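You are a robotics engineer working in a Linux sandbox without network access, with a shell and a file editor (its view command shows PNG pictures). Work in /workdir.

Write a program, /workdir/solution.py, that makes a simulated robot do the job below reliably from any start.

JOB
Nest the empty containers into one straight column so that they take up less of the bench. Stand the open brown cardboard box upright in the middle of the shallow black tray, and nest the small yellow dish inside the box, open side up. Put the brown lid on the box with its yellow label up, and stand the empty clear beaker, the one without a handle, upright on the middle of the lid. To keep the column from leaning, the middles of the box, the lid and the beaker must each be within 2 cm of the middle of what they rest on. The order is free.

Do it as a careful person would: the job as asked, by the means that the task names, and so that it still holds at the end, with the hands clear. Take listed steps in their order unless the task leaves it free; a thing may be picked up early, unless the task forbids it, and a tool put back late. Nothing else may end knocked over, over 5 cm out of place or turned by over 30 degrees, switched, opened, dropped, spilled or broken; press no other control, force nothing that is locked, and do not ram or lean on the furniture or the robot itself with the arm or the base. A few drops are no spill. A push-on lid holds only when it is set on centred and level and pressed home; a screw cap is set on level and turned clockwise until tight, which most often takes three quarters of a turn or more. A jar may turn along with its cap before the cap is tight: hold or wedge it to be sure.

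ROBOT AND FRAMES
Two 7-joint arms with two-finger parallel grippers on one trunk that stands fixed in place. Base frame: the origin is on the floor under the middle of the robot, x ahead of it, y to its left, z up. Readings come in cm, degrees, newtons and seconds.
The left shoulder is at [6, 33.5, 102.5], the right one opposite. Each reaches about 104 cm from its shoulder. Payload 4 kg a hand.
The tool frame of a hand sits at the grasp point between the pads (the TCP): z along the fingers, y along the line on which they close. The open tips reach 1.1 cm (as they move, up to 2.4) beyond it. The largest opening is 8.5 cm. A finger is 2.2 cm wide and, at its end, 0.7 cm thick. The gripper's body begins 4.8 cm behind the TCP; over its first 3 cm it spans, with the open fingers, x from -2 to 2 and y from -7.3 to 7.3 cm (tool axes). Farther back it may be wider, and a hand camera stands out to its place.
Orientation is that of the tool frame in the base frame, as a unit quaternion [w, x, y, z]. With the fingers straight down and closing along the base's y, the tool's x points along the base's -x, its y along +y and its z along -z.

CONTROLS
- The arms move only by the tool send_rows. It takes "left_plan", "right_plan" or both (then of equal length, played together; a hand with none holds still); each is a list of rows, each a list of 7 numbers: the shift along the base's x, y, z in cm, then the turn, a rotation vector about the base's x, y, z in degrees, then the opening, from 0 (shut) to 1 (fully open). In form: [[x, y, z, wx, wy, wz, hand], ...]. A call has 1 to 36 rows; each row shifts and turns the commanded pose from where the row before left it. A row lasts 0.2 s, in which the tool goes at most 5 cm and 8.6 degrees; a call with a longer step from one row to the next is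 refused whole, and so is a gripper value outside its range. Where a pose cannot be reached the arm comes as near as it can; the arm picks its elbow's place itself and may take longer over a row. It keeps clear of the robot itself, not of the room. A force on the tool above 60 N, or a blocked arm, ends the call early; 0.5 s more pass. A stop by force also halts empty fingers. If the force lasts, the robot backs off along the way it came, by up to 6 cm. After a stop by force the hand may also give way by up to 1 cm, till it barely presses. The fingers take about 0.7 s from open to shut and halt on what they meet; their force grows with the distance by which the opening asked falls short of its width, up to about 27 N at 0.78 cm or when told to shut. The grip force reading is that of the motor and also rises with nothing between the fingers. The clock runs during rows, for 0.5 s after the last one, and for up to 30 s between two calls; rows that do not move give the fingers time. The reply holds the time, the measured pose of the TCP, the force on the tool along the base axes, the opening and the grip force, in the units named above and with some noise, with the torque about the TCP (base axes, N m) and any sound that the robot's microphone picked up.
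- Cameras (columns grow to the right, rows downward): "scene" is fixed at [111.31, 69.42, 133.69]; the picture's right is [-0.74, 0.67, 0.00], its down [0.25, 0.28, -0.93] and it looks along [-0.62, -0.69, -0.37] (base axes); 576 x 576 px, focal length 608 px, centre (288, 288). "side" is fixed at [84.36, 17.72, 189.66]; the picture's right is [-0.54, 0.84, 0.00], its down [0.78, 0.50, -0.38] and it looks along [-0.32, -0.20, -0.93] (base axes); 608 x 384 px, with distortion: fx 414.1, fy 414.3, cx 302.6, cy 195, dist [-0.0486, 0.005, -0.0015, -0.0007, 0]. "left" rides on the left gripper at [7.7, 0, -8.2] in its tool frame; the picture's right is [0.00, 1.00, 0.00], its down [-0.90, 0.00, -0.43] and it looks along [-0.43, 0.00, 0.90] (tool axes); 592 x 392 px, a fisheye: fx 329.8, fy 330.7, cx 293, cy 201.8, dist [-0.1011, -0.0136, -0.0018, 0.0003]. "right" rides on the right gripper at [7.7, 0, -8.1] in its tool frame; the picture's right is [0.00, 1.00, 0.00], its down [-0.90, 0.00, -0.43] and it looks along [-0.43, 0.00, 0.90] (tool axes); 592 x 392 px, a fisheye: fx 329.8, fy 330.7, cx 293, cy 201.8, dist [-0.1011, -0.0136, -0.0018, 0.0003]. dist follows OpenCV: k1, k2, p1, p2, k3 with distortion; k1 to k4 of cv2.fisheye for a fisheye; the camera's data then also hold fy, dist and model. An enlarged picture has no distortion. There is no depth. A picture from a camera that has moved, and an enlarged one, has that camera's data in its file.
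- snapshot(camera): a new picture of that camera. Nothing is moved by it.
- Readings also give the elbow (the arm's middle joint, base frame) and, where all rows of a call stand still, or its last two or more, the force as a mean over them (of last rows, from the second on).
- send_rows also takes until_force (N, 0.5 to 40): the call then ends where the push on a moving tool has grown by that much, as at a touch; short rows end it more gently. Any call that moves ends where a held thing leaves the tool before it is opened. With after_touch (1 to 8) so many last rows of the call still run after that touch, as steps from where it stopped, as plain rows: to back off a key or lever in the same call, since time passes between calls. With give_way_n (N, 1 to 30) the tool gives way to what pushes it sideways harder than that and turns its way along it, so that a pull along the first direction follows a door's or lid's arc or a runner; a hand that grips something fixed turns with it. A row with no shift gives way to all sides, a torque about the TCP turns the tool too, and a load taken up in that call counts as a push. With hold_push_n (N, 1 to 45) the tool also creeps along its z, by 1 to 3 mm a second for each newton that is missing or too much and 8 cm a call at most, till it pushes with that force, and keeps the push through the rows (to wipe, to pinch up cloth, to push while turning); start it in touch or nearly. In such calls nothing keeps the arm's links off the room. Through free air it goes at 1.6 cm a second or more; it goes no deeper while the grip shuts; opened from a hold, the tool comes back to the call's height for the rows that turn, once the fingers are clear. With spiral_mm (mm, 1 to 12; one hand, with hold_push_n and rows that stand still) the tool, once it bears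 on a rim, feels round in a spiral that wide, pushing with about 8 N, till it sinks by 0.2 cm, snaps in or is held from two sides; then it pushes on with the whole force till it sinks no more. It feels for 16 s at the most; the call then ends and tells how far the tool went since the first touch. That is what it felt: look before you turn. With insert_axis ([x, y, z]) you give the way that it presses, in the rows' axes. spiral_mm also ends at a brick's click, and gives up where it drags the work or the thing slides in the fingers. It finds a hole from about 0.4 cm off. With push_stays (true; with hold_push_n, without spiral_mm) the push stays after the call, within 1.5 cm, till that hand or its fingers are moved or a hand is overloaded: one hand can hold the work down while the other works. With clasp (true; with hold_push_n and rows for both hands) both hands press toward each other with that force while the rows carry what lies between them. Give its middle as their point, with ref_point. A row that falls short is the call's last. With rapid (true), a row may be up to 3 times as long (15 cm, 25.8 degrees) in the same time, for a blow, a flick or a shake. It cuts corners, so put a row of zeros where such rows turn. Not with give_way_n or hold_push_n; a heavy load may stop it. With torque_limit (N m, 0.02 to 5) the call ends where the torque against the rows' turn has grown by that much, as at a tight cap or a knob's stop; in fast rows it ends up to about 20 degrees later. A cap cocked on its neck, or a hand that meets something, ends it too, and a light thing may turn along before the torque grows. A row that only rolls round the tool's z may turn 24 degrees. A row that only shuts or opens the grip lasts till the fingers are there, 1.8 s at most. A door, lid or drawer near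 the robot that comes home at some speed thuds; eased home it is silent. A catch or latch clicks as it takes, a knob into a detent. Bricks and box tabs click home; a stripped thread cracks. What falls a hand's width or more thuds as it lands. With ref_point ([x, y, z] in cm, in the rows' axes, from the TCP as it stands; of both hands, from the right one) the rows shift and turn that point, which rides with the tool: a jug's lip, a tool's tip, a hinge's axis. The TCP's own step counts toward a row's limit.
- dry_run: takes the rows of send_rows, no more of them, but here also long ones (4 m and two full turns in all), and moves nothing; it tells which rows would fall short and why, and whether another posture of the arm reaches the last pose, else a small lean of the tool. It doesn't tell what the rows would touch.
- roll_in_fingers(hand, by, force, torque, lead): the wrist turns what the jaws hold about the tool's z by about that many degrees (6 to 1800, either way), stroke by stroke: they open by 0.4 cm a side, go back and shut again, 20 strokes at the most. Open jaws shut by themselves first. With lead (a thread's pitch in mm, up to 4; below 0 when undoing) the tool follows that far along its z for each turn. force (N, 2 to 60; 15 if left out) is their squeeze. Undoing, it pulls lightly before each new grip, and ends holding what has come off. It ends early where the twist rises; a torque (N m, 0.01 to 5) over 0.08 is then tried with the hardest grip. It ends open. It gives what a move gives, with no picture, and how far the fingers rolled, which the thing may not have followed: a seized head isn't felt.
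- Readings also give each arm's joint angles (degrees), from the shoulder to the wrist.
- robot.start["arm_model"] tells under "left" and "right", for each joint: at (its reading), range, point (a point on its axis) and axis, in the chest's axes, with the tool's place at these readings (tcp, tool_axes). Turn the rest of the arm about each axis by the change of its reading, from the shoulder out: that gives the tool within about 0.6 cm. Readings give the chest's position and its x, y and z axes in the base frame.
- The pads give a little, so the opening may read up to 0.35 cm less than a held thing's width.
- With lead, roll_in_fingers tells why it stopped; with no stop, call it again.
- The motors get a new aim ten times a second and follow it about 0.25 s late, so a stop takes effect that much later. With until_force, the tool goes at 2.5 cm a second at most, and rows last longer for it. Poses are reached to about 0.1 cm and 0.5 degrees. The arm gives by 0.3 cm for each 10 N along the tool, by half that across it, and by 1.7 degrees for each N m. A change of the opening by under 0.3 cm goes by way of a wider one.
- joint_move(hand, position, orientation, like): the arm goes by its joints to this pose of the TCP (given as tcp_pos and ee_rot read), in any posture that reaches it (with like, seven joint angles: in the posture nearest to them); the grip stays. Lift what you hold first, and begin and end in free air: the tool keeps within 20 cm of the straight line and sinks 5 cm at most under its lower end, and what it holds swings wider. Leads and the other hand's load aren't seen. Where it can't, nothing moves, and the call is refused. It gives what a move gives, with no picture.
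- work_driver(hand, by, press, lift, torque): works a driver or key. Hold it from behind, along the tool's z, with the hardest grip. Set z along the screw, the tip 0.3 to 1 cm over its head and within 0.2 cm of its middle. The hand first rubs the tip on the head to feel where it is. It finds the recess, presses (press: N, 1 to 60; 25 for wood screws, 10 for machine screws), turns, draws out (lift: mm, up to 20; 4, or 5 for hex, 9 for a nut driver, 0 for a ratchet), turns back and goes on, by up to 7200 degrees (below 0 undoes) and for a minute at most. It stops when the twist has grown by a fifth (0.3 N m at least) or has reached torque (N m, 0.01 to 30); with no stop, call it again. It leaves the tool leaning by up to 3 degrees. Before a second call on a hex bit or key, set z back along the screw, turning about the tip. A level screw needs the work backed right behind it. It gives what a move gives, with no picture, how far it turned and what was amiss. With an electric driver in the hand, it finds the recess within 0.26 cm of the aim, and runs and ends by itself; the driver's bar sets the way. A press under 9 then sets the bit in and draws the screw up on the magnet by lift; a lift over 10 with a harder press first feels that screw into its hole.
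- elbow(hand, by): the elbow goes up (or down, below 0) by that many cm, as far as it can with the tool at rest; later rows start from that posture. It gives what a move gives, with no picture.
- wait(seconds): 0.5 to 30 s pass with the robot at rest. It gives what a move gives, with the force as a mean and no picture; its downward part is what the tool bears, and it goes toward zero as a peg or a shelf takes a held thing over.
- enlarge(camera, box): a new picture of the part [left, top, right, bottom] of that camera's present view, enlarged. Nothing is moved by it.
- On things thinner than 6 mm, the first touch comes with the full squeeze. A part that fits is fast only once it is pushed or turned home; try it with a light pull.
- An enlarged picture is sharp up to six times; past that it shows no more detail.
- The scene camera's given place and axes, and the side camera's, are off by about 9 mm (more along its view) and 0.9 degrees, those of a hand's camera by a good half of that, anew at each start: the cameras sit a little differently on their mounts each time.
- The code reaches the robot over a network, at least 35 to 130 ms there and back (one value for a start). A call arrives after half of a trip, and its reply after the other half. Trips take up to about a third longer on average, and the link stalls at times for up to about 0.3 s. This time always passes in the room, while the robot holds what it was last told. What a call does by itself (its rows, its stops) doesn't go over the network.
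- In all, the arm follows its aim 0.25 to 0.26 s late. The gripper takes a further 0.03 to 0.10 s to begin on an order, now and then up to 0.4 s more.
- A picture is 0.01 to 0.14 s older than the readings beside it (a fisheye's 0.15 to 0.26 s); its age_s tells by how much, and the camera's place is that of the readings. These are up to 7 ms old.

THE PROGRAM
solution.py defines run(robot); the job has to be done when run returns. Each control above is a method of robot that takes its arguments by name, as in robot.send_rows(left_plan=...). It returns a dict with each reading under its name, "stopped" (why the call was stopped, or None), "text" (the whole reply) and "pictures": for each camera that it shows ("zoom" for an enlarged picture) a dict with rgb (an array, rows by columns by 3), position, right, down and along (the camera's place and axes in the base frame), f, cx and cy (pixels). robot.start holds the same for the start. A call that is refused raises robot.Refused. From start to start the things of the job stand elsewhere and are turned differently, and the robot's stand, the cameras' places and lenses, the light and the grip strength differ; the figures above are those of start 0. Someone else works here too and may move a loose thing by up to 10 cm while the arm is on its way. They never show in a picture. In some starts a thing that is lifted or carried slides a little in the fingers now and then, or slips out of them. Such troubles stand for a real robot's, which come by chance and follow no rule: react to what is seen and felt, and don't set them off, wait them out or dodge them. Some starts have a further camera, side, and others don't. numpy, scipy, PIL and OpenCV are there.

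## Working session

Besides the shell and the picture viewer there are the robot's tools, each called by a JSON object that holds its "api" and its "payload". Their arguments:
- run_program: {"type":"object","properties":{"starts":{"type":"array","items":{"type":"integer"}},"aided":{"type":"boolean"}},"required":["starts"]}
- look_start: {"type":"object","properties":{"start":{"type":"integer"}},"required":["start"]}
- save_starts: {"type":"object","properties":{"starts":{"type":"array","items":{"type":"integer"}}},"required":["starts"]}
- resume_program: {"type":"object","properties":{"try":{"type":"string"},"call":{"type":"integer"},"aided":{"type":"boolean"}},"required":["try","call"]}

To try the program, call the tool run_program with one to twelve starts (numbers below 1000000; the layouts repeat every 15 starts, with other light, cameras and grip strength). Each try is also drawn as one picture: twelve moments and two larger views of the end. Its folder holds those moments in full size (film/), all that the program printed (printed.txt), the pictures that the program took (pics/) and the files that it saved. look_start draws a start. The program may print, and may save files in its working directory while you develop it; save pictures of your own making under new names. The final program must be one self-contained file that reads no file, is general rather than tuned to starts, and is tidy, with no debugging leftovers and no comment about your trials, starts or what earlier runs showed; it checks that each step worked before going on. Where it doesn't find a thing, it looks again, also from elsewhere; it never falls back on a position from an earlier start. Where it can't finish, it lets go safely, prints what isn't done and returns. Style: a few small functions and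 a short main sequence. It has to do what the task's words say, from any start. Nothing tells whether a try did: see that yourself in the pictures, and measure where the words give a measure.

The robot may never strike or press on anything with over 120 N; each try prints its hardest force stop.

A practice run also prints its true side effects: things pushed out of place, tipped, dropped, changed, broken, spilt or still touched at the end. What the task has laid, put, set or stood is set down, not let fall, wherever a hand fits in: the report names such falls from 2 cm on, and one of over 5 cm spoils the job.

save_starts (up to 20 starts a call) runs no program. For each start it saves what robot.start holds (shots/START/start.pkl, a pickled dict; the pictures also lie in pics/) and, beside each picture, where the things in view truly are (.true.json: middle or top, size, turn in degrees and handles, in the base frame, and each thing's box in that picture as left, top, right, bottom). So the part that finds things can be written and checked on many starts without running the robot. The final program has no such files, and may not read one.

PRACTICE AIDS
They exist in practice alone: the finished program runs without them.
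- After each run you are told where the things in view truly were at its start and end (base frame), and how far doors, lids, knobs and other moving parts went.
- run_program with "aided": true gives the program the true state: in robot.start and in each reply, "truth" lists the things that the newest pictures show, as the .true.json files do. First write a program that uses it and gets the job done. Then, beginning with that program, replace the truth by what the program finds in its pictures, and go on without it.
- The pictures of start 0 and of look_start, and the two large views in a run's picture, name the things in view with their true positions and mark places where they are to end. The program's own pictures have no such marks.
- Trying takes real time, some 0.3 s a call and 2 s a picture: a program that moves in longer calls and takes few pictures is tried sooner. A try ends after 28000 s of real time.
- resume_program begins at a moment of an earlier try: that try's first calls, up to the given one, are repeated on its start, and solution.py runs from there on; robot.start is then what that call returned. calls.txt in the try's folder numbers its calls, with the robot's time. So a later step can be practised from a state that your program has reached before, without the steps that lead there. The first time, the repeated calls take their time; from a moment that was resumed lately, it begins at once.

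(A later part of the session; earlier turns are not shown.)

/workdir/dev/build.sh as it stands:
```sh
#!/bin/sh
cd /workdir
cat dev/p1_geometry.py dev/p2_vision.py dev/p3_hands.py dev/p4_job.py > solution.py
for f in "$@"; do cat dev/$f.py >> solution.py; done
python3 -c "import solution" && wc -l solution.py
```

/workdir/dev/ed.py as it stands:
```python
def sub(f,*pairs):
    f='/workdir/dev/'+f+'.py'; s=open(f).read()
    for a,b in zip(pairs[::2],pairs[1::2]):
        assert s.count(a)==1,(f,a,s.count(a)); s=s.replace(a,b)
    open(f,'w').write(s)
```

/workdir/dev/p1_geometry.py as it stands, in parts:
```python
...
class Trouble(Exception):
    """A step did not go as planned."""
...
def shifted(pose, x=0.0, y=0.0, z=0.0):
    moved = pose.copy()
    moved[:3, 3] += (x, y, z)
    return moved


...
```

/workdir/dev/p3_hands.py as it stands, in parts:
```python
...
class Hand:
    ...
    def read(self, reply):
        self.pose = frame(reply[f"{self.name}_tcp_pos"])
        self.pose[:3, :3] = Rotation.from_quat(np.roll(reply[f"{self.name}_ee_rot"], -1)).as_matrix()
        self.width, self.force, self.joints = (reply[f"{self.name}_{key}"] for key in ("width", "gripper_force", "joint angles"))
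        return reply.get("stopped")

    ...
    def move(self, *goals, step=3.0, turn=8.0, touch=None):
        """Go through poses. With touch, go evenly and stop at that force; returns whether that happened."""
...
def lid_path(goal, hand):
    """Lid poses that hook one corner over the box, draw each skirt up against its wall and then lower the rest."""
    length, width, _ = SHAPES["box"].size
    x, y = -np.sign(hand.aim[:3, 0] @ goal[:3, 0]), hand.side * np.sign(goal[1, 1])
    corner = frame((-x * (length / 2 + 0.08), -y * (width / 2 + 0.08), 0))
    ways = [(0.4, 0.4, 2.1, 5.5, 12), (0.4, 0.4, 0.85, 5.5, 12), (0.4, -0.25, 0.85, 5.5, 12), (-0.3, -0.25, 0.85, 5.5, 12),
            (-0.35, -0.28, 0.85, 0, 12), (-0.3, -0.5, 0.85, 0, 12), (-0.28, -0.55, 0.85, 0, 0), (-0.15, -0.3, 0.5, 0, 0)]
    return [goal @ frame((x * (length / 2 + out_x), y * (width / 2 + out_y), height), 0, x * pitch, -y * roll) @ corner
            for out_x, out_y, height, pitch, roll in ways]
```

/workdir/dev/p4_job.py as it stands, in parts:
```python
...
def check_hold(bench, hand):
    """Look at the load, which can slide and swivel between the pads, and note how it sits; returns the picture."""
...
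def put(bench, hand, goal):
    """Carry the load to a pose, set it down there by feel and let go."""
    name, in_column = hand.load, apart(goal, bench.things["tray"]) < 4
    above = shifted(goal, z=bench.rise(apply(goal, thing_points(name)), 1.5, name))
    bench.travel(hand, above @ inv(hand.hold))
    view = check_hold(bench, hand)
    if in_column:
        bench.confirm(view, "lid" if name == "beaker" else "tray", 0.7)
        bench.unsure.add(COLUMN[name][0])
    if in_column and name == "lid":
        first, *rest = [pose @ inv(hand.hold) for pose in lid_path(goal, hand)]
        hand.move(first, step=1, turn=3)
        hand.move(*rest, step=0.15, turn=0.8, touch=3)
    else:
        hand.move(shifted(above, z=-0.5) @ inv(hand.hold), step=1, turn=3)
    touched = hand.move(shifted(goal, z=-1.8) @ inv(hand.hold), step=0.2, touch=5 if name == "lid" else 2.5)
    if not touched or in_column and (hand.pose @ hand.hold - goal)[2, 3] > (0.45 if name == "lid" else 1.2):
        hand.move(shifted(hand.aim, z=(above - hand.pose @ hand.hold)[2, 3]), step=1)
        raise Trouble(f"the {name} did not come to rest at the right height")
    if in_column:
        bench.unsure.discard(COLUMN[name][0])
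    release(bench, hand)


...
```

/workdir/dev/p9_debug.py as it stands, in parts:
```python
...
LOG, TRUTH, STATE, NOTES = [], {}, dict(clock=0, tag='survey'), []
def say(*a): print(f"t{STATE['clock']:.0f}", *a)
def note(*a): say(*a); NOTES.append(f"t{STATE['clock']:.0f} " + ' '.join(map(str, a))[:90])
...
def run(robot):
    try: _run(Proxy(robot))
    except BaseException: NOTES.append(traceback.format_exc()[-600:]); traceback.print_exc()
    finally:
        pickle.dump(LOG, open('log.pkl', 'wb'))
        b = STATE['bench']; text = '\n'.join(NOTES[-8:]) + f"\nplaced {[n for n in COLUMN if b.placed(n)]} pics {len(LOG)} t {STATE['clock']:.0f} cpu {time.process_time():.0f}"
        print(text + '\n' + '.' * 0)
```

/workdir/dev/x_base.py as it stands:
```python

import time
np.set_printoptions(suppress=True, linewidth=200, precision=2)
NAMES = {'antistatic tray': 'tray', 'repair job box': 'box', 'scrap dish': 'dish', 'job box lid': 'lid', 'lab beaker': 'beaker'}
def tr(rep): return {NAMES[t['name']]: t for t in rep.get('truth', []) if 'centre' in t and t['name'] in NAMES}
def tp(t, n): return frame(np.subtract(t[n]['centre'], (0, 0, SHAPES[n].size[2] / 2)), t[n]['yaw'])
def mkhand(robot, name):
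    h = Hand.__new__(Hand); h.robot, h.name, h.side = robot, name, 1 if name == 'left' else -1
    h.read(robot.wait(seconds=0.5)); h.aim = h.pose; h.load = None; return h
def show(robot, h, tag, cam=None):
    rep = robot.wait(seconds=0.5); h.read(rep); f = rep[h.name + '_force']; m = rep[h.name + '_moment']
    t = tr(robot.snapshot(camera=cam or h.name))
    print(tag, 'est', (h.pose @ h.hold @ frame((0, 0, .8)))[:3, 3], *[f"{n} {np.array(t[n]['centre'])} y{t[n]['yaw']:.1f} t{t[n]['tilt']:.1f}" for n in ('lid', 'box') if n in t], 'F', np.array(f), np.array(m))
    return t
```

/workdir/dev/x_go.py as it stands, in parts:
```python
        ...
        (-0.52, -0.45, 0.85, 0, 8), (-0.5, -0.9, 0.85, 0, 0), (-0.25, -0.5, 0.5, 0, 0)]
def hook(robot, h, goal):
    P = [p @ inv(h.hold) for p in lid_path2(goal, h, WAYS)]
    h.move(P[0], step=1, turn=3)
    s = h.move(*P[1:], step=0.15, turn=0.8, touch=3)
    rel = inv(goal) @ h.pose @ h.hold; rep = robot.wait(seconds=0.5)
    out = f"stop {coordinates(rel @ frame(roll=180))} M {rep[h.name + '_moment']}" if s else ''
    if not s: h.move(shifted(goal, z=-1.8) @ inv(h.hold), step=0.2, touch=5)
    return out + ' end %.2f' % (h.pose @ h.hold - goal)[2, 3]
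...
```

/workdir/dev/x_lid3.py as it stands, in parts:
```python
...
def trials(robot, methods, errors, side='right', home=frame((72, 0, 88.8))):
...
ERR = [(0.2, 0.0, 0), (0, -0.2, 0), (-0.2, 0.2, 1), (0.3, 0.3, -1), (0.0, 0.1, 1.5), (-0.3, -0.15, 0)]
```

{"api": "resume_program", "payload": {"try": "011_start2", "call": 138, "aided": true}}

```text
start 2: the program ran to its end; ended at 535 s after 175 calls; force stops 0; side effects: job box lid is still touched; picture: runs/017_start2/film.png
truly, at the start (base frame, cm): repair job box middle [74.6, -20.3, 87.9], turned 0.0 degrees; antistatic tray top [72.0, 0.0, 86.3], turned 0.0 degrees; scrap dish middle [58.3, 27.7, 87.1], turned -89.0 degrees; repair job box top [74.6, -20.3, 86.2], turned 0.0 degrees; job box lid middle [72.0, -35.0, 86.8], turned 0.0 degrees; lab beaker middle [61.7, 40.0, 90.7], turned 16.0 degrees; job label middle [72.0, -35.0, 87.6], turned 0.0 degrees; antistatic tray middle [72.0, 0.0, 87.1], turned 0.0 degrees
truly, at the end (base frame, cm): repair job box middle [72.0, 0.1, 88.3], turned 0.0 degrees; antistatic tray top [71.8, 0.0, 86.3], turned 0.0 degrees; scrap dish middle [73.1, 0.2, 87.7], turned -179.0 degrees; repair job box top [72.0, 0.1, 86.6], turned 0.0 degrees; job box lid middle [71.9, 0.1, 92.5], turned 0.0 degrees; lab beaker middle [61.7, 40.0, 90.7], turned 16.0 degrees; job label middle [71.9, 0.2, 93.3], turned 0.0 degrees; antistatic tray middle [71.8, 0.0, 87.1], turned 0.0 degrees; four-port controller board middle [92.6, -2.4, 88.2], turned -90.0 degrees; reset lever middle [92.0, 2.9, 89.4], turned to -0.0 degrees (shut 0.0, open 22.0); fan push switch middle [98.0, 0.9, 90.3], slid to -0.0 (shut 0.0, open 0.3); card adapter middle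 [94.2, -15.4, 90.9], turned -88.0 degrees; printed fan bracket middle [100.0, -0.1, 89.0], turned -94.0 degrees; card loader board middle [94.0, -16.3, 88.2], turned -88.0 degrees; silicone soldering mat middle [96.4, -9.7, 86.4], turned -89.0 degrees; disc hub middle [97.0, -15.3, 91.9], turned to -0.0 degrees (shut 0.0, open 360.0)
truly, parts that move: reset lever turns from 0 (shut) to 22 (open) degrees: -0 at the start, -0 to -0 on the way, -0 at the end; fan push switch slides from 0 (shut) to 3 (open) mm: -0 at the start, -0 to -0 on the way, -0 at the end; disc hub turns from 0 (shut) to 360 (open) degrees: -0 at the start, -0 to -0 on the way, -0 at the end; fan rotor turns from 0 (shut) to 360 (open) degrees: 0 at the start, 0 to 0 on the way, 0 at the end
hook (0, 0, 0) OK  89.6 ze 0.08 t 0 0 box [0.3 0.6] F 1.5 19s  end 0.07
hook (0.25, 0.0, 0) OK  89.6 ze 0.14 t 0 1 box [0.6 0.5] F 1.6 19s  end 0.12
hook (0, -0.25, 0) OK  89.6 ze 0.08 t 0 0 box [0.2 0.2] F 1.7 18s  end 0.11
hook (-0.2, 0.2, 1) OK  89.6 ze 0.12 t 0 0 box [0.1 0.6] F 2.3 18s  end 0.06
hook (0.2, 0.2, -1) OK  89.6 ze 0.04 t 0 0 box [0.5 0.8] F 1.2 19s  end 0.06
hook (0.0, 0.1, 1.5) OK  89.6 ze 0.04 t 0 0 box [0.3 0.6] F 1.2 18s  end 0.07
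hook (-0.25, -0.15, 0) BAD 91.5 ze 0.11 t 0 12 box [0.2 0.2] F 2.9 10s stop [ 0.35  0.28  1.95 -0.3   2.19 11.74] M [-0.07, -0.18, -0.01] end 1.95
hook (-0.1, -0.1, -1.5) OK  89.6 ze 0.11 t 1 0 box [0.  0.4] F 1.8 19s  end 0.06
hook (0.1, -0.2, 1) BAD 90.7 ze 0.09 t 0 7 box [0.8 0.4] F 2.4 13s stop [ 0.62  0.46  1.43  0.27 -0.21  7.21] M [0.1, 0.13, -0.01] end 1.43
hook (0, 0.25, 0) OK  89.6 ze 0.18 t 3 0 box [0.2 0.7] F 1.1 18s  end 0.13
hook (0, 0, 0) OK  89.6 ze 0.09 t 2 0 box [0.3 0.5] F 0.7 19s  end 0.04
hook (-0.1, 0.1, -0.5) OK  89.6 ze 0.08 t 0 0 box [0.1 0.7] F 0.7 18s  end 0.04
```

```bash
cd /workdir && python3 - <<'E'
import re
s=open('dev/x_go.py').read()
s=s[:s.index('WAYS = ')]+'''WAYS = [(0.4, 0.4, 2.1, 6, 13), (0.4, 0.4, 0.85, 6, 13), (-0.25, -0.2, 0.85, 6, 13), (-0.7, -0.45, 0.85, 0, 13),
        (-0.6, -0.75, 0.85, 0, 11), (-0.6, -1.15, 0.85, 0, 0), (-0.45, -0.9, 0.6, 0, 0), (0.15, 0.15, 0.6, 0, 0)]
'''+s[s.index('def hook'):s.index('ERR = ')]+'''ERR = [(-0.25, -0.15, 0), (0.1, -0.2, 1), (0.2, 0.0, 0), (0, -0.25, 0), (-0.2, 0.2, 1), (0.2, 0.2, -1), (0.0, 0.1, 1.5), (-0.1, -0.1, -1.5), (-0.2, -0.2, 1), (0.1, -0.2, 1), (0, 0, 0), (-0.2, -0.2, -1), (0.2, -0.2, -1), (0.1, 0.1, 0.5)]
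def run(robot): trials(robot, [hook], ERR)
'''
open('dev/x_go.py','w').write(s)
E
cat dev/p1_geometry.py dev/p2_vision.py dev/p3_hands.py dev/p4_job.py dev/x_base.py dev/x_lid3.py dev/x_go.py > solution.py; grep -n "27[3-5]\.[0-9] s" runs/011_start2/calls.txt
```

```text
176:176 273.5 s wait
177:177 273.7 s snapshot
```

{"api": "resume_program", "payload": {"try": "011_start2", "call": 138, "aided": true}}

```text
start 2: the program crashed; ended at 427 s after 113 calls; force stops 0; side effects: none; picture: runs/018_start2/film.png
truly, at the start (base frame, cm): repair job box middle [74.6, -20.3, 87.9], turned 0.0 degrees; antistatic tray top [72.0, 0.0, 86.3], turned 0.0 degrees; scrap dish middle [58.3, 27.7, 87.1], turned -89.0 degrees; repair job box top [74.6, -20.3, 86.2], turned 0.0 degrees; job box lid middle [72.0, -35.0, 86.8], turned 0.0 degrees; lab beaker middle [61.7, 40.0, 90.7], turned 16.0 degrees; job label middle [72.0, -35.0, 87.6], turned 0.0 degrees; antistatic tray middle [72.0, 0.0, 87.1], turned 0.0 degrees
truly, at the end (base frame, cm): repair job box middle [72.0, 0.1, 88.3], turned 0.0 degrees; antistatic tray top [71.9, 0.0, 86.3], turned 0.0 degrees; scrap dish middle [73.0, 0.1, 87.7], turned -179.0 degrees; repair job box top [72.0, 0.1, 86.6], turned 0.0 degrees; job box lid middle [71.3, 0.0, 90.2], turned 0.0 degrees; lab beaker middle [61.7, 40.0, 90.7], turned 16.0 degrees; job label middle [71.2, 0.0, 91.1], turned 0.0 degrees; antistatic tray middle [71.9, 0.0, 87.1], turned 0.0 degrees; four-port controller board middle [92.6, -2.4, 88.2], turned -90.0 degrees; reset lever middle [92.0, 2.9, 89.4], turned to -0.0 degrees (shut 0.0, open 22.0); fan push switch middle [98.0, 0.9, 90.3], slid to -0.0 (shut 0.0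, open 0.3); card adapter middle [94.2, -15.4, 90.9], turned -88.0 degrees; card loader board middle [94.0, -16.3, 88.2], turned -88.0 degrees; printed fan bracket middle [100.0, -0.1, 89.0], turned -94.0 degrees; silicone soldering mat middle [96.4, -9.7, 86.4], turned -89.0 degrees; disc hub middle [97.0, -15.3, 91.9], turned to -0.0 degrees (shut 0.0, open 360.0)
truly, parts that move: reset lever turns from 0 (shut) to 22 (open) degrees: -0 at the start, -0 to -0 on the way, -0 at the end; fan push switch slides from 0 (shut) to 3 (open) mm: -0 at the start, -0 to -0 on the way, -0 at the end; disc hub turns from 0 (shut) to 360 (open) degrees: -0 at the start, -0 to -0 on the way, -0 at the end; fan rotor turns from 0 (shut) to 360 (open) degrees: 0 at the start, 0 to 0 on the way, 0 at the end
hook (-0.25, -0.15, 0) OK  89.6 ze 0.07 t 0 0 box [-0.2 -0.2] F 1.1 21s  end 0.08
hook (0.1, -0.2, 1) OK  89.6 ze 0.11 t 0 0 box [ 0.  -0.2] F 1.0 21s  end 0.06
hook (0.2, 0.0, 0) OK  89.7 ze 0.04 t 2 2 box [0.7 1. ] F 2.7 17s stop [ 0.48  0.9   0.75  0.06 -0.39 -0.03] M [-0.02, 0.13, 0.02] end 0.75
hook (0, -0.25, 0) OK  89.6 ze 0.11 t 2 0 box [-0.1 -0.3] F 1.2 20s  end 0.09
hook (-0.2, 0.2, 1) OK  89.6 ze 0.04 t 0 0 box [-0.2  0.2] F 1.9 21s  end 0.07
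hook (0.2, 0.2, -1) OK  89.6 ze 0.05 t 0 0 box [0.2 0.2] F 1.9 21s  end 0.05
hook (0.0, 0.1, 1.5) OK  89.6 ze 0.11 t 0 0 box [-0.1  0.2] F 1.8 20s  end 0.04
hook (-0.1, -0.1, -1.5) BAD 90.2 ze 0.14 t 0 8 box [0.  0.1] F -0.9 5s Trouble('the lid slipped out of the fingers')
Traceback (most recent call last):
  File "solution.py", line 1039, in run
    def run(robot): trials(robot, [hook], ERR)
                    ~~~~~~^^^^^^^^^^^^^^^^^^^^
  File "solution.py", line 1018, in trials
    h.move(shifted(h.aim, z=0.5), step=0.3)
    ~~~~~~^^^^^^^^^^^^^^^^^^^^^^^^^^^^^^^^^
  File "solution.py", line 554, in move
    self.check_load()
    ~~~~~~~~~~~~~~~^^
  File "solution.py", line 579, in check_load
    raise Trouble(f"the {self.load} slipped out of the fingers")
<run_path>.Trouble: the lid slipped out of the fingers
```

```bash
cd /workdir && python3 - <<'E'
exec(open('dev/ed.py').read())
sub('p3_hands','''    ways = [(0.4, 0.4, 2.1, 5.5, 12), (0.4, 0.4, 0.85, 5.5, 12), (0.4, -0.25, 0.85, 5.5, 12), (-0.3, -0.25, 0.85, 5.5, 12),
            (-0.35, -0.28, 0.85, 0, 12), (-0.3, -0.5, 0.85, 0, 12), (-0.28, -0.55, 0.85, 0, 0), (-0.15, -0.3, 0.5, 0, 0)]
''','''    ways = [(0.4, 0.4, 2.1, 6, 13), (0.4, 0.4, 0.85, 6, 13), (-0.25, -0.2, 0.85, 6, 13), (-0.7, -0.45, 0.85, 0, 13),
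            (-0.6, -0.75, 0.85, 0, 11), (-0.6, -1.15, 0.85, 0, 0), (-0.45, -0.9, 0.6, 0, 0), (0.15, 0.15, 0.6, 0, 0)]
''','''    """Lid poses that hook one corner over the box, draw each skirt up against its wall and then lower the rest."""''',
'''    """Lid poses that hook one corner over the box, keep nudging the box while the rest comes down, and slide it back."""''')
sub('p4_job','''        hand.move(*rest, step=0.15, turn=0.8, touch=3)
    else:
        hand.move(shifted(above, z=-0.5) @ inv(hand.hold), step=1, turn=3)
    touched = hand.move(shifted(goal, z=-1.8) @ inv(hand.hold), step=0.2, touch=5 if name == "lid" else 2.5)
    if not touched or in_column and (hand.pose @ hand.hold - goal)[2, 3] > (0.45 if name == "lid" else 1.2):
        hand.move(shifted(hand.aim, z=(above - hand.pose @ hand.hold)[2, 3]), step=1)
        raise Trouble(f"the {name} did not come to rest at the right height")
''','''        touched = hand.move(*rest, step=0.15, turn=0.8, touch=3)
    else:
        touched = hand.move(shifted(above, z=-0.5) @ inv(hand.hold), step=1, turn=3)
    touched = touched or hand.move(shifted(goal, z=-1.8) @ inv(hand.hold), step=0.2, touch=5 if name == "lid" else 2.5)
    highest = goal[2, 3] + (0.55 if name == "lid" else 1.2) if in_column else np.inf
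    if (hand.pose @ hand.hold)[2, 3] > highest:
        check_hold(bench, hand)
    if not touched or (hand.pose @ hand.hold)[2, 3] > highest:
        hand.move(shifted(hand.aim, z=(above - hand.pose @ hand.hold)[2, 3] + 1), step=1)
        raise Trouble(f"the {name} did not come to rest at the right height")
''')
sub('p9_debug','''def say(*a): print(f"t{STATE['clock']:.0f}", *a)''','''OUT = []
def say(*a): OUT.append(f"t{STATE['clock']:.0f} " + ' '.join(map(str, a)))
_print = print
def print(*a): say('PRINT', *a)''',
'''NOTES.append(traceback.format_exc()[-600:]); traceback.print_exc()''','''NOTES.append(traceback.format_exc()[-200:]); say(traceback.format_exc())''',
'''        print(text + '\\n' + '.' * 0)''','''        _print(text); open('log.txt', 'w').write('\\n'.join(OUT) + '\\n')''')
E
dev/build.sh p9_debug
```

```text
1088 solution.py
```

{"api": "run_program", "payload": {"starts": [12,13,14,3,4,7], "aided": true}}

```text
start 12: the program ran to its end; ended at 292 s after 177 calls; force stops 0; side effects: none; picture: runs/019_start12/film.png
truly, at the start (base frame, cm): repair job box middle [54.0, -17.9, 87.9], turned 0.0 degrees; antistatic tray top [62.0, 5.0, 86.3], turned 0.0 degrees; scrap dish middle [49.2, 14.6, 87.1], turned -95.0 degrees; repair job box top [54.0, -17.9, 86.2], turned 0.0 degrees; job box lid middle [62.0, -30.0, 86.8], turned 0.0 degrees; lab beaker middle [57.4, 33.3, 90.7], turned -73.0 degrees; antistatic tray middle [62.0, 5.0, 87.1], turned 0.0 degrees; job label middle [62.0, -30.0, 87.6], turned 0.0 degrees
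truly, at the end (base frame, cm): repair job box middle [62.1, 5.1, 88.3], turned 0.0 degrees; antistatic tray top [62.0, 5.0, 86.3], turned 0.0 degrees; scrap dish middle [61.2, 5.1, 87.7], turned -180.0 degrees; repair job box top [62.1, 5.1, 86.6], turned 0.0 degrees; job box lid middle [62.0, 5.1, 89.6], turned 0.0 degrees; lab beaker middle [62.0, 5.1, 95.2], turned -41.0 degrees; fine screwdriver middle [72.1, -42.6, 86.5], turned 92.0 degrees; fine screwdriver middle [73.8, -43.0, 86.5], turned 90.0 degrees; fine screwdriver middle [75.5, -43.4, 86.5], turned 88.0 degrees; supply lead plug middle [78.8, 35.0, 86.3], turned -90.0 degrees; solder reel middle [79.2, -45.5, 87.3], turned -90.0 degrees; antistatic brush middle [74.0, 57.0, 86.8], turned 0.0 degrees; green test board middle [83.5, -38.5, 86.5], turned -86.0 degrees; supply lead middle [86.6, 44.9, 86.3]; job label middle [62.0, 5.1, 90.4], turned 0.0 degrees; memory card middle [90.7, -39.5, 87.9], turned -90.0 degrees
truly, parts that move: fan push switch slides from 0 (shut) to 3 (open) mm: -0 at the start, -0 to -0 on the way, -0 at the end; reset lever turns from 0 (shut) to 22 (open) degrees: -0 at the start, -0 to -0 on the way, -0 at the end; disc hub turns from 0 (shut) to 360 (open) degrees: -0 at the start, -0 to -0 on the way, -0 at the end; lens sled slides from 0 (shut) to 11 (open) mm: 0 at the start, 0 to 0 on the way, 0 at the end; fan rotor turns from 0 (shut) to 360 (open) degrees: 0 at the start, 0 to 0 on the way, 0 at the end

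placed ['box', 'dish', 'lid', 'beaker'] pics 46 t 292 cpu 43

start 13: the program ran to its end; ended at 369 s after 227 calls; force stops 0; side effects: none; picture: runs/019_start13/film.png
truly, at the start (base frame, cm): repair job box middle [53.2, -16.2, 87.9], turned 0.0 degrees; antistatic tray top [62.0, 0.0, 86.3], turned 0.0 degrees; scrap dish middle [65.3, 28.4, 87.1], turned -39.0 degrees; repair job box top [53.2, -16.2, 86.2], turned 0.0 degrees; job box lid middle [62.0, -35.0, 86.8], turned 0.0 degrees; lab beaker middle [54.4, 23.6, 90.7], turned -99.0 degrees; job label middle [62.0, -35.0, 87.6], turned 0.0 degrees; antistatic tray middle [62.0, 0.0, 87.1], turned 0.0 degrees; fine screwdriver middle [72.1, -47.6, 86.5], turned 92.0 degrees; fine screwdriver middle [73.8, -48.0, 86.5], turned 90.0 degrees; fine screwdriver middle [75.5, -48.4, 86.5], turned 88.0 degrees; four-port controller board middle [82.6, -2.4, 88.2], turned -90.0 degrees
truly, at the end (base frame, cm): repair job box middle [61.8, -0.1, 88.3], turned 0.0 degrees; antistatic tray top [62.0, 0.0, 86.3], turned 0.0 degrees; scrap dish middle [61.1, -0.1, 87.7], turned 179.0 degrees; repair job box top [61.8, -0.1, 86.6], turned 0.0 degrees; job box lid middle [61.8, -0.1, 89.6], turned 0.0 degrees; lab beaker middle [61.9, 0.0, 95.2], turned -136.0 degrees; fine screwdriver middle [72.1, -47.6, 86.5], turned 92.0 degrees; fine screwdriver middle [73.8, -48.0, 86.5], turned 90.0 degrees; antistatic brush middle [74.0, 52.0, 86.8], turned 0.0 degrees; fine screwdriver middle [75.5, -48.4, 86.5], turned 88.0 degrees; supply lead plug middle [78.8, 30.0, 86.3], turned -90.0 degrees; solder reel middle [79.2, -50.5, 87.3], turned -90.0 degrees; green test board middle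 [83.5, -43.5, 86.5], turned -86.0 degrees; supply lead middle [86.7, 39.9, 86.3]; blue audio board middle [78.5, 58.2, 86.5], turned -98.0 degrees; cleaning cloth middle [56.9, 66.8, 86.1]
truly, parts that move: disc hub turns from 0 (shut) to 360 (open) degrees: -0 at the start, -0 to -0 on the way, -0 at the end; fan push switch slides from 0 (shut) to 3 (open) mm: -0 at the start, -0 to -0 on the way, -0 at the end; reset lever turns from 0 (shut) to 22 (open) degrees: -0 at the start, -0 to -0 on the way, -0 at the end; fan rotor turns from 0 (shut) to 360 (open) degrees: 0 at the start, 0 to 0 on the way, 0 at the end; ultrasonic bath power switch turns from -12 (shut) to 12 (open) degrees: -12 at the start, -12 to -12 on the way, -12 at the end

placed ['box', 'dish', 'lid', 'beaker'] pics 62 t 369 cpu 35

start 14: the program ran to its end; ended at 334 s after 205 calls; force stops 0; side effects: none; picture: runs/019_start14/film.png
truly, at the start (base frame, cm): repair job box middle [49.6, -30.1, 87.9], turned 0.0 degrees; antistatic tray top [62.0, 0.0, 86.3], turned 0.0 degrees; scrap dish middle [67.5, 11.2, 87.1], turned 142.0 degrees; repair job box top [49.6, -30.1, 86.2], turned 0.0 degrees; job box lid middle [62.0, -35.0, 86.8], turned 0.0 degrees; lab beaker middle [56.7, 43.1, 90.7], turned 9.0 degrees; antistatic tray middle [62.0, 0.0, 87.1], turned 0.0 degrees; job label middle [62.0, -35.0, 87.6], turned 0.0 degrees; four-port controller board middle [82.6, -2.4, 88.2], turned -90.0 degrees; supply lead plug middle [78.8, 30.0, 86.3], turned -90.0 degrees
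truly, at the end (base frame, cm): repair job box middle [62.0, 0.1, 88.3], turned 0.0 degrees; antistatic tray top [62.0, 0.0, 86.3], turned 0.0 degrees; scrap dish middle [61.3, 0.0, 87.7], turned 0.0 degrees; repair job box top [62.0, 0.1, 86.6], turned 0.0 degrees; job box lid middle [61.9, 0.1, 89.6], turned 0.0 degrees; lab beaker middle [61.9, 0.1, 95.2], turned 7.0 degrees; fine screwdriver middle [72.1, -47.6, 86.5], turned 92.0 degrees; fine screwdriver middle [73.8, -48.0, 86.5], turned 90.0 degrees; antistatic brush middle [74.0, 52.0, 86.8], turned 0.0 degrees; fine screwdriver middle [75.5, -48.4, 86.5], turned 88.0 degrees; supply lead plug middle [78.8, 30.0, 86.3], turned -90.0 degrees; solder reel middle [79.2, -50.5, 87.3], turned -90.0 degrees; green test board middle [83.5, -43.5, 86.5], turned -86.0 degrees; supply lead middle [86.7, 39.9, 86.3]; blue audio board middle [78.5, 58.2, 86.5], turned -98.0 degrees; cleaning cloth middle [56.9, 66.8, 86.1]
truly, parts that move: disc hub turns from 0 (shut) to 360 (open) degrees: -0 at the start, -0 to -0 on the way, -0 at the end; fan push switch slides from 0 (shut) to 3 (open) mm: -0 at the start, -0 to -0 on the way, -0 at the end; reset lever turns from 0 (shut) to 22 (open) degrees: -0 at the start, -0 to -0 on the way, -0 at the end; fan rotor turns from 0 (shut) to 360 (open) degrees: 0 at the start, 0 to 0 on the way, 0 at the end
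t155 dish: the dish slipped out of the fingers
t186 dish: the dish slipped out of the fingers
placed ['box', 'dish', 'lid', 'beaker'] pics 52 t 334 cpu 36

start 3: the program ran to its end; ended at 312 s after 183 calls; force stops 0; side effects: none; picture: runs/019_start3/film.png
truly, at the start (base frame, cm): repair job box middle [67.4, -19.8, 87.9], turned 0.0 degrees; antistatic tray top [67.0, -5.0, 86.3], turned 0.0 degrees; scrap dish middle [64.6, 16.6, 87.1], turned -4.0 degrees; repair job box top [67.4, -19.8, 86.2], turned 0.0 degrees; job box lid middle [67.0, -40.0, 86.8], turned 0.0 degrees; lab beaker middle [64.9, 40.6, 90.7], turned -11.0 degrees; job label middle [67.0, -40.0, 87.6], turned 0.0 degrees; antistatic tray middle [67.0, -5.0, 87.1], turned 0.0 degrees
truly, at the end (base frame, cm): repair job box middle [66.8, -5.0, 88.3], turned 0.0 degrees; antistatic tray top [67.0, -5.0, 86.3], turned 0.0 degrees; scrap dish middle [67.7, -5.1, 87.7], turned 0.0 degrees; repair job box top [66.8, -5.0, 86.6], turned 0.0 degrees; job box lid middle [66.8, -5.0, 89.6], turned 0.0 degrees; lab beaker middle [66.8, -4.9, 95.2], turned -14.0 degrees; antistatic brush middle [79.0, 47.0, 86.8], turned 0.0 degrees; cleaning cloth middle [61.9, 61.8, 86.1]; fine screwdriver middle [77.1, -52.6, 86.5], turned 92.0 degrees; fine screwdriver middle [78.8, -53.0, 86.5], turned 90.0 degrees; fine screwdriver middle [80.5, -53.4, 86.5], turned 88.0 degrees; supply lead plug middle [83.8, 25.0, 86.3], turned -90.0 degrees; blue audio board middle [83.5, 53.2, 86.5], turned -98.0 degrees; job label middle [66.8, -5.0, 90.4], turned 0.0 degrees; solder reel middle [84.2, -55.5, 87.3], turned -90.0 degrees; green test board middle [88.5, -48.5,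 86.5], turned -86.0 degrees
truly, parts that move: disc hub turns from 0 (shut) to 360 (open) degrees: -0 at the start, -0 to -0 on the way, -0 at the end; reset lever turns from 0 (shut) to 22 (open) degrees: -0 at the start, -0 to -0 on the way, -0 at the end; fan push switch slides from 0 (shut) to 3 (open) mm: -0 at the start, -0 to -0 on the way, -0 at the end; fan rotor turns from 0 (shut) to 360 (open) degrees: 0 at the start, 0 to 0 on the way, 0 at the end; ultrasonic bath power switch turns from -12 (shut) to 12 (open) degrees: -12 at the start, -12 to -12 on the way, -12 at the end
t141 dish: the dish is not where it was
placed ['box', 'dish', 'lid', 'beaker'] pics 47 t 312 cpu 30

start 4: the program ran to its end; ended at 277 s after 166 calls; force stops 0; side effects: none; picture: runs/019_start4/film.png
truly, at the start (base frame, cm): repair job box middle [70.9, -17.8, 87.9], turned 0.0 degrees; antistatic tray top [67.0, -5.0, 86.3], turned 0.0 degrees; scrap dish middle [70.6, 24.6, 87.1], turned 92.0 degrees; repair job box top [70.9, -17.8, 86.2], turned 0.0 degrees; job box lid middle [67.0, -40.0, 86.8], turned 0.0 degrees; lab beaker middle [58.6, 32.6, 90.7], turned -89.0 degrees; antistatic tray middle [67.0, -5.0, 87.1], turned 0.0 degrees; job label middle [67.0, -40.0, 87.6], turned 0.0 degrees
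truly, at the end (base frame, cm): repair job box middle [67.0, -4.9, 88.3], turned 0.0 degrees; antistatic tray top [67.0, -5.0, 86.3], turned 0.0 degrees; scrap dish middle [67.9, -4.9, 87.7], turned 0.0 degrees; repair job box top [67.0, -4.9, 86.6], turned 0.0 degrees; job box lid middle [66.9, -5.0, 89.6], turned 0.0 degrees; lab beaker middle [67.2, -4.9, 95.2], turned -157.0 degrees; antistatic brush middle [79.0, 47.0, 86.8], turned 0.0 degrees; cleaning cloth middle [61.9, 61.8, 86.1]; fine screwdriver middle [77.1, -52.6, 86.5], turned 92.0 degrees; fine screwdriver middle [78.8, -53.0, 86.5], turned 90.0 degrees; fine screwdriver middle [80.5, -53.4, 86.5], turned 88.0 degrees; supply lead plug middle [83.8, 25.0, 86.3], turned -90.0 degrees; blue audio board middle [83.5, 53.2, 86.5], turned -98.0 degrees; job label middle [66.9, -5.0, 90.4], turned 0.0 degrees; solder reel middle [84.2, -55.5, 87.3], turned -90.0 degrees; green test board middle [88.5, -48.5, 86.5], turned -86.0 degrees
truly, parts that move: disc hub turns from 0 (shut) to 360 (open) degrees: -0 at the start, -0 to -0 on the way, -0 at the end; fan push switch slides from 0 (shut) to 3 (open) mm: -0 at the start, -0 to -0 on the way, -0 at the end; reset lever turns from 0 (shut) to 22 (open) degrees: -0 at the start, -0 to -0 on the way, -0 at the end; lens sled slides from 0 (shut) to 11 (open) mm: 0 at the start, 0 to 0 on the way, 0 at the end; fan rotor turns from 0 (shut) to 360 (open) degrees: 0 at the start, 0 to 0 on the way, 0 at the end

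placed ['box', 'dish', 'lid', 'beaker'] pics 42 t 277 cpu 39

start 7: the program ran to its end; ended at 292 s after 176 calls; force stops 0; side effects: none; picture: runs/019_start7/film.png
truly, at the start (base frame, cm): repair job box middle [71.3, -18.3, 87.9], turned 0.0 degrees; antistatic tray top [67.0, 5.0, 86.3], turned 0.0 degrees; scrap dish middle [74.3, 34.3, 87.1], turned -8.0 degrees; repair job box top [71.3, -18.3, 86.2], turned 0.0 degrees; job box lid middle [67.0, -30.0, 86.8], turned 0.0 degrees; lab beaker middle [53.9, 30.9, 90.7], turned -43.0 degrees; antistatic tray middle [67.0, 5.0, 87.1], turned 0.0 degrees
truly, at the end (base frame, cm): repair job box middle [66.8, 5.0, 88.3], turned 0.0 degrees; antistatic tray top [67.0, 5.0, 86.3], turned 0.0 degrees; scrap dish middle [66.0, 5.0, 87.7], turned -179.0 degrees; repair job box top [66.8, 5.0, 86.6], turned 0.0 degrees; job box lid middle [66.7, 5.0, 89.6], turned 0.0 degrees; lab beaker middle [66.8, 4.9, 95.2], turned -41.0 degrees; fine screwdriver middle [77.1, -42.6, 86.5], turned 92.0 degrees; fine screwdriver middle [78.8, -43.0, 86.5], turned 90.0 degrees; fine screwdriver middle [80.5, -43.4, 86.5], turned 88.0 degrees; supply lead plug middle [83.8, 35.0, 86.3], turned -90.0 degrees; solder reel middle [84.2, -45.5, 87.3], turned -90.0 degrees; antistatic brush middle [79.0, 57.0, 86.8], turned 0.0 degrees; green test board middle [88.5, -38.5, 86.5], turned -86.0 degrees; job label middle [66.7, 5.0, 90.4], turned 0.0 degrees; cleaning cloth middle [61.9, 71.8, 86.1]; antistatic tray middle [67.0, 5.0, 87.1], turned 0.0 degrees
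truly, parts that move: reset lever turns from 0 (shut) to 22 (open) degrees: -0 at the start, -0 to -0 on the way, -0 at the end; fan push switch slides from 0 (shut) to 3 (open) mm: -0 at the start, -0 to -0 on the way, -0 at the end; disc hub turns from 0 (shut) to 360 (open) degrees: -0 at the start, -0 to -0 on the way, -0 at the end; lens sled slides from 0 (shut) to 11 (open) mm: 0 at the start, 0 to 0 on the way, 0 at the end; fan rotor turns from 0 (shut) to 360 (open) degrees: 0 at the start, 0 to 0 on the way, 0 at the end

placed ['box', 'dish', 'lid', 'beaker'] pics 46 t 292 cpu 32
```

```bash
cd /workdir && cut -c1-150 runs/019_start13/log.txt | grep -v -E "confirm|travel" | head -60; echo; sed -n '/PICK dish/,/PICK lid/p' runs/019_start14/log.txt | cut -c1-170
```

```text
t36 calibrated left 7 [-0.33  0.27 -0.13] 85.97 [0.21 0.33] 5 s
t71 calibrated right 7 [-0.04 -0.29 -0.85] 86.03 [0.16 0.29] 5 s
t71   find #13 tray [-0.   -0.03  0.03  0.04  0.    0.  ] agr 1.00 
t71   find #13 lid [ 0.03 -0.06  0.03 -0.03  0.    0.  ] agr 1.00 
t71   find #13 box [ 0.01 -0.03  0.03 -0.06  0.    0.  ] agr 0.99 
t71   find #13 dish [ 0.01 -0.05  0.03  0.22  0.    0.  ] agr 1.00 
t71   find #13 beaker [ 0.01 -0.23  0.08  3.    0.    0.  ] agr 0.88 
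t71 free spots 73
t87   find #15 box [ 0.   -0.04  0.03 -0.08  0.    0.  ] agr 0.99 
t87 PICK box right [ 52.92 -16.24  89.9   -0.08  20.    -0.  ]
t98   lifted w 7.08 6.86 10.3
t98 PUT box [61.66 -0.01 90.16 -0.32 20.04  0.38]
t102   hold #18 box was [ 0.08 -0.01  0.02  0.17  0.    0.  ] now [ 0.11 -0.02 -0.13  0.16  0.04  0.  ] agr 1.00 w 7.08
t107    stop: stopped in row 18 (right hand): touch
t107   release box off goal [-0.02 -0.02 -0.13] w 7.08
t117   find #20 tray [-0.01 -0.05  0.03  0.03  0.    0.  ] agr 0.98 
t117   find #20 box [-0.01 -0.04  0.03  0.1   0.    0.  ] agr 0.94 
t126   find #22 beaker [ 20.97  21.93   1.93 -22.66  12.28   0.  ] agr 0.72 MOVED 24.0
t126   find #22 dish [ 0.01 -0.06  0.03  0.22  0.    0.  ] agr 1.00 
t126 PICK dish left [62.25 29.88 89.85 51.22 20.    0.  ]
t139   lifted w 0.27 0 38.7
t139 PUT dish [ 64.54   0.71  90.47 -90.49  20.08   0.17]
t147   hold #25 dish was [-0.05  0.09  0.05  0.29  0.24  0.  ] now [-0.03  0.03 -0.16  0.26  0.16  0.  ] agr 1.00 w 0.27
t154    stop: stopped in row 28 (left hand): touch
t154   release dish off goal [ 0.01  0.01 -0.21] w 0.27
t165   find #27 tray [-0.04 -0.07  0.03  0.03  0.    0.  ] agr 0.91 
t165   find #27 box [-0.04 -0.06  0.03  0.01  0.    0.  ] agr 1.00 
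t165   find #27 dish [-0.02 -0.    0.03  0.46  0.    0.  ] agr 1.00 
t175   find #29 lid [ 0.02 -0.04  0.03  0.11  0.    0.  ] agr 1.00 
t175 PICK lid right [ 61.71 -35.04  87.99   0.11  20.    -0.  ]
t186   lifted w 7.73 7.27 17.2
t186 PUT lid [61.37 -0.17 90.85  0.19 20.04 -0.16]
t192   hold #32 lid was [0.01 0.1  0.   0.08 0.   0.  ] now [ 0.08 -0.01  0.15  0.29  0.12  0.  ] agr 1.00 w 7.73
t211    stop: stopped in row 7 (right hand): touch
t211   release lid off goal [ 0.05 -0.05  0.13] w 7.73
t220   find #34 tray [ 0.01 -0.03  0.03 -0.01  0.    0.  ] agr 0.99 
t220   find #34 lid [ 0.06 -0.02  0.03 -0.12  0.    0.  ] agr 0.91 
t230   find #36 beaker NOT FOUND
t237   find #38 beaker NOT FOUND
t245   find #40 beaker NOT FOUND
t318   find #54 beaker [-0.04 -0.15  0.08 -4.    0.    0.  ] agr 0.87 MOVED 29.9
t326   find #56 beaker [-0.1  -0.2   0.08 -4.    0.    0.  ] agr 0.93 
t326 PICK beaker left [52.52 16.41 93.93 38.   20.   -0.  ]
t342   lifted w 6.8 6.43 17.0
t342 PUT beaker [61.92 -0.09 98.37 -0.   20.06  0.26]
t347   hold #59 beaker was [-0.21 -0.15  0.06 -4.07  0.47  0.  ] now [-0.18 -0.08 -0.02 -4.07  0.29  0.  ] agr 0.81 w 6.8
t350    stop: stopped in row 8 (left hand): touch
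t350   release beaker off goal [-0.2   0.07 -0.04] w 6.8
t360   find #61 tray [ 0.01 -0.05  0.03  0.06  0.    0.  ] agr 0.74 
t360   find #61 lid [ 0.03 -0.1   0.03  0.07  0.    0.  ] agr 0.79 
t360   find #61 beaker [-0.17 -0.14  0.03 -4.16  0.    0.  ] agr 0.88 
t369 PRINT The column stands.

t139 PICK dish left [64.66 12.84 90.03 52.29 13.84  0.2 ]
t145   confirm #23 dish [ 0.1  -0.04  0.14  0.29  6.16  0.  ] agr 1.00 37 shift 0.04
t149   confirm #24 dish [ 0.1  -0.07  0.14  0.16  6.16  0.  ] agr 1.00 37 shift 0.03
t152   lifted w 0.27 0 32.4
t152 PUT dish [ 64.57   0.66  90.39 -89.56  19.82  -0.01]
t152   travel dish direct cost [69.4  0. ]
t155    stop: stopped in row 15 (left hand): the held thing left the tool
t155 dish: the dish slipped out of the fingers
t155 PRINT Trying again: the dish slipped out of the fingers
t155   release dish off goal [3.79 5.03 5.47] w 0.02
t164   find #26 tray [ 0.02 -0.1   0.01  0.    0.    0.  ] agr 0.83 
t164   find #26 box [-0.01 -0.03  0.01  0.09  0.    0.  ] agr 1.00 
t164   find #26 dish [ 0.15 -0.08  0.01  0.23  0.    0.  ] agr 1.00 MOVED 5.7
t174   find #28 tray [ 0.02 -0.11  0.01  0.    0.    0.  ] agr 0.97 
t174   find #28 box [ 0.01 -0.04  0.01  0.23  0.    0.  ] agr 0.99 
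t174   find #28 dish [ 0.15 -0.15  0.01  0.28  0.    0.  ] agr 1.00 
t174 PICK dish left [63.52 13.24 89.83 26.28 20.   -0.  ]
t178   confirm #29 dish [ 0.13 -0.14  0.01  0.18  0.    0.  ] agr 1.00 37 shift 0.02
t182   confirm #30 dish [ 0.15 -0.14  0.01  0.3   0.    0.  ] agr 1.00 37 shift 0.02
t185   lifted w 0.34 0 1.2
t185 PUT dish [ 64.57   0.67  90.34 -89.91  20.25   0.14]
t185   travel dish direct cost [68.2  0. ]
t186    stop: stopped in row 3 (left hand): the held thing left the tool
t186 dish: the dish slipped out of the fingers
t186 PRINT Trying again: the dish slipped out of the fingers
t186   release dish off goal [ 4.42 10.45  2.04] w 0.0
t196   find #32 tray [ 0.02 -0.11  0.01 -0.04  0.    0.  ] agr 0.97 
t196   find #32 box [ 0.02 -0.03  0.01  0.23  0.    0.  ] agr 0.99 
t196   find #32 dish [ 0.14 -0.06  0.01 -0.12  0.    0.  ] agr 1.00 
t196 PICK dish left [63.18 13.4  89.83 26.88 20.   -0.  ]
t200   confirm #33 dish [ 0.08 -0.07  0.01 -0.17  0.    0.  ] agr 1.00 37 shift 0.06
t204   confirm #34 dish [ 0.08 -0.09  0.01 -0.02  0.    0.  ] agr 1.00 37 shift 0.02
t207   lifted w 0.29 0 32.3
t207 PUT dish [ 64.56   0.65  90.37 -89.77  20.2    0.25]
t207   travel dish direct cost [68.4  0. ]
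t214   hold #35 dish was [-0.01  0.04  0.01 -0.07  0.17  0.  ] now [-0.01 -0.01 -0.09 -0.14  0.17  0.  ] agr 1.00 w 0.29
t214   confirm #35 tray [-0.09 -0.09  0.01 -0.02  0.    0.  ] agr 0.82 62 shift 0.11
t221    stop: stopped in row 28 (left hand): touch
t221   release dish off goal [ 0.   -0.08 -0.11] w 0.29
t231   find #37 tray [ 0.01 -0.1   0.01  0.02  0.    0.  ] agr 0.95 
t231   find #37 box [ 0.01 -0.02  0.01  0.12  0.    0.  ] agr 0.99 
t231   find #37 dish [ 0.04 -0.06  0.01 -0.59  0.    0.  ] agr 0.97 
t242   find #39 lid [ 0.03 -0.07  0.01  0.09  0.    0.  ] agr 1.00 
t242 PICK lid right [ 61.73 -35.07  87.96   0.09  20.    -0.  ]
```

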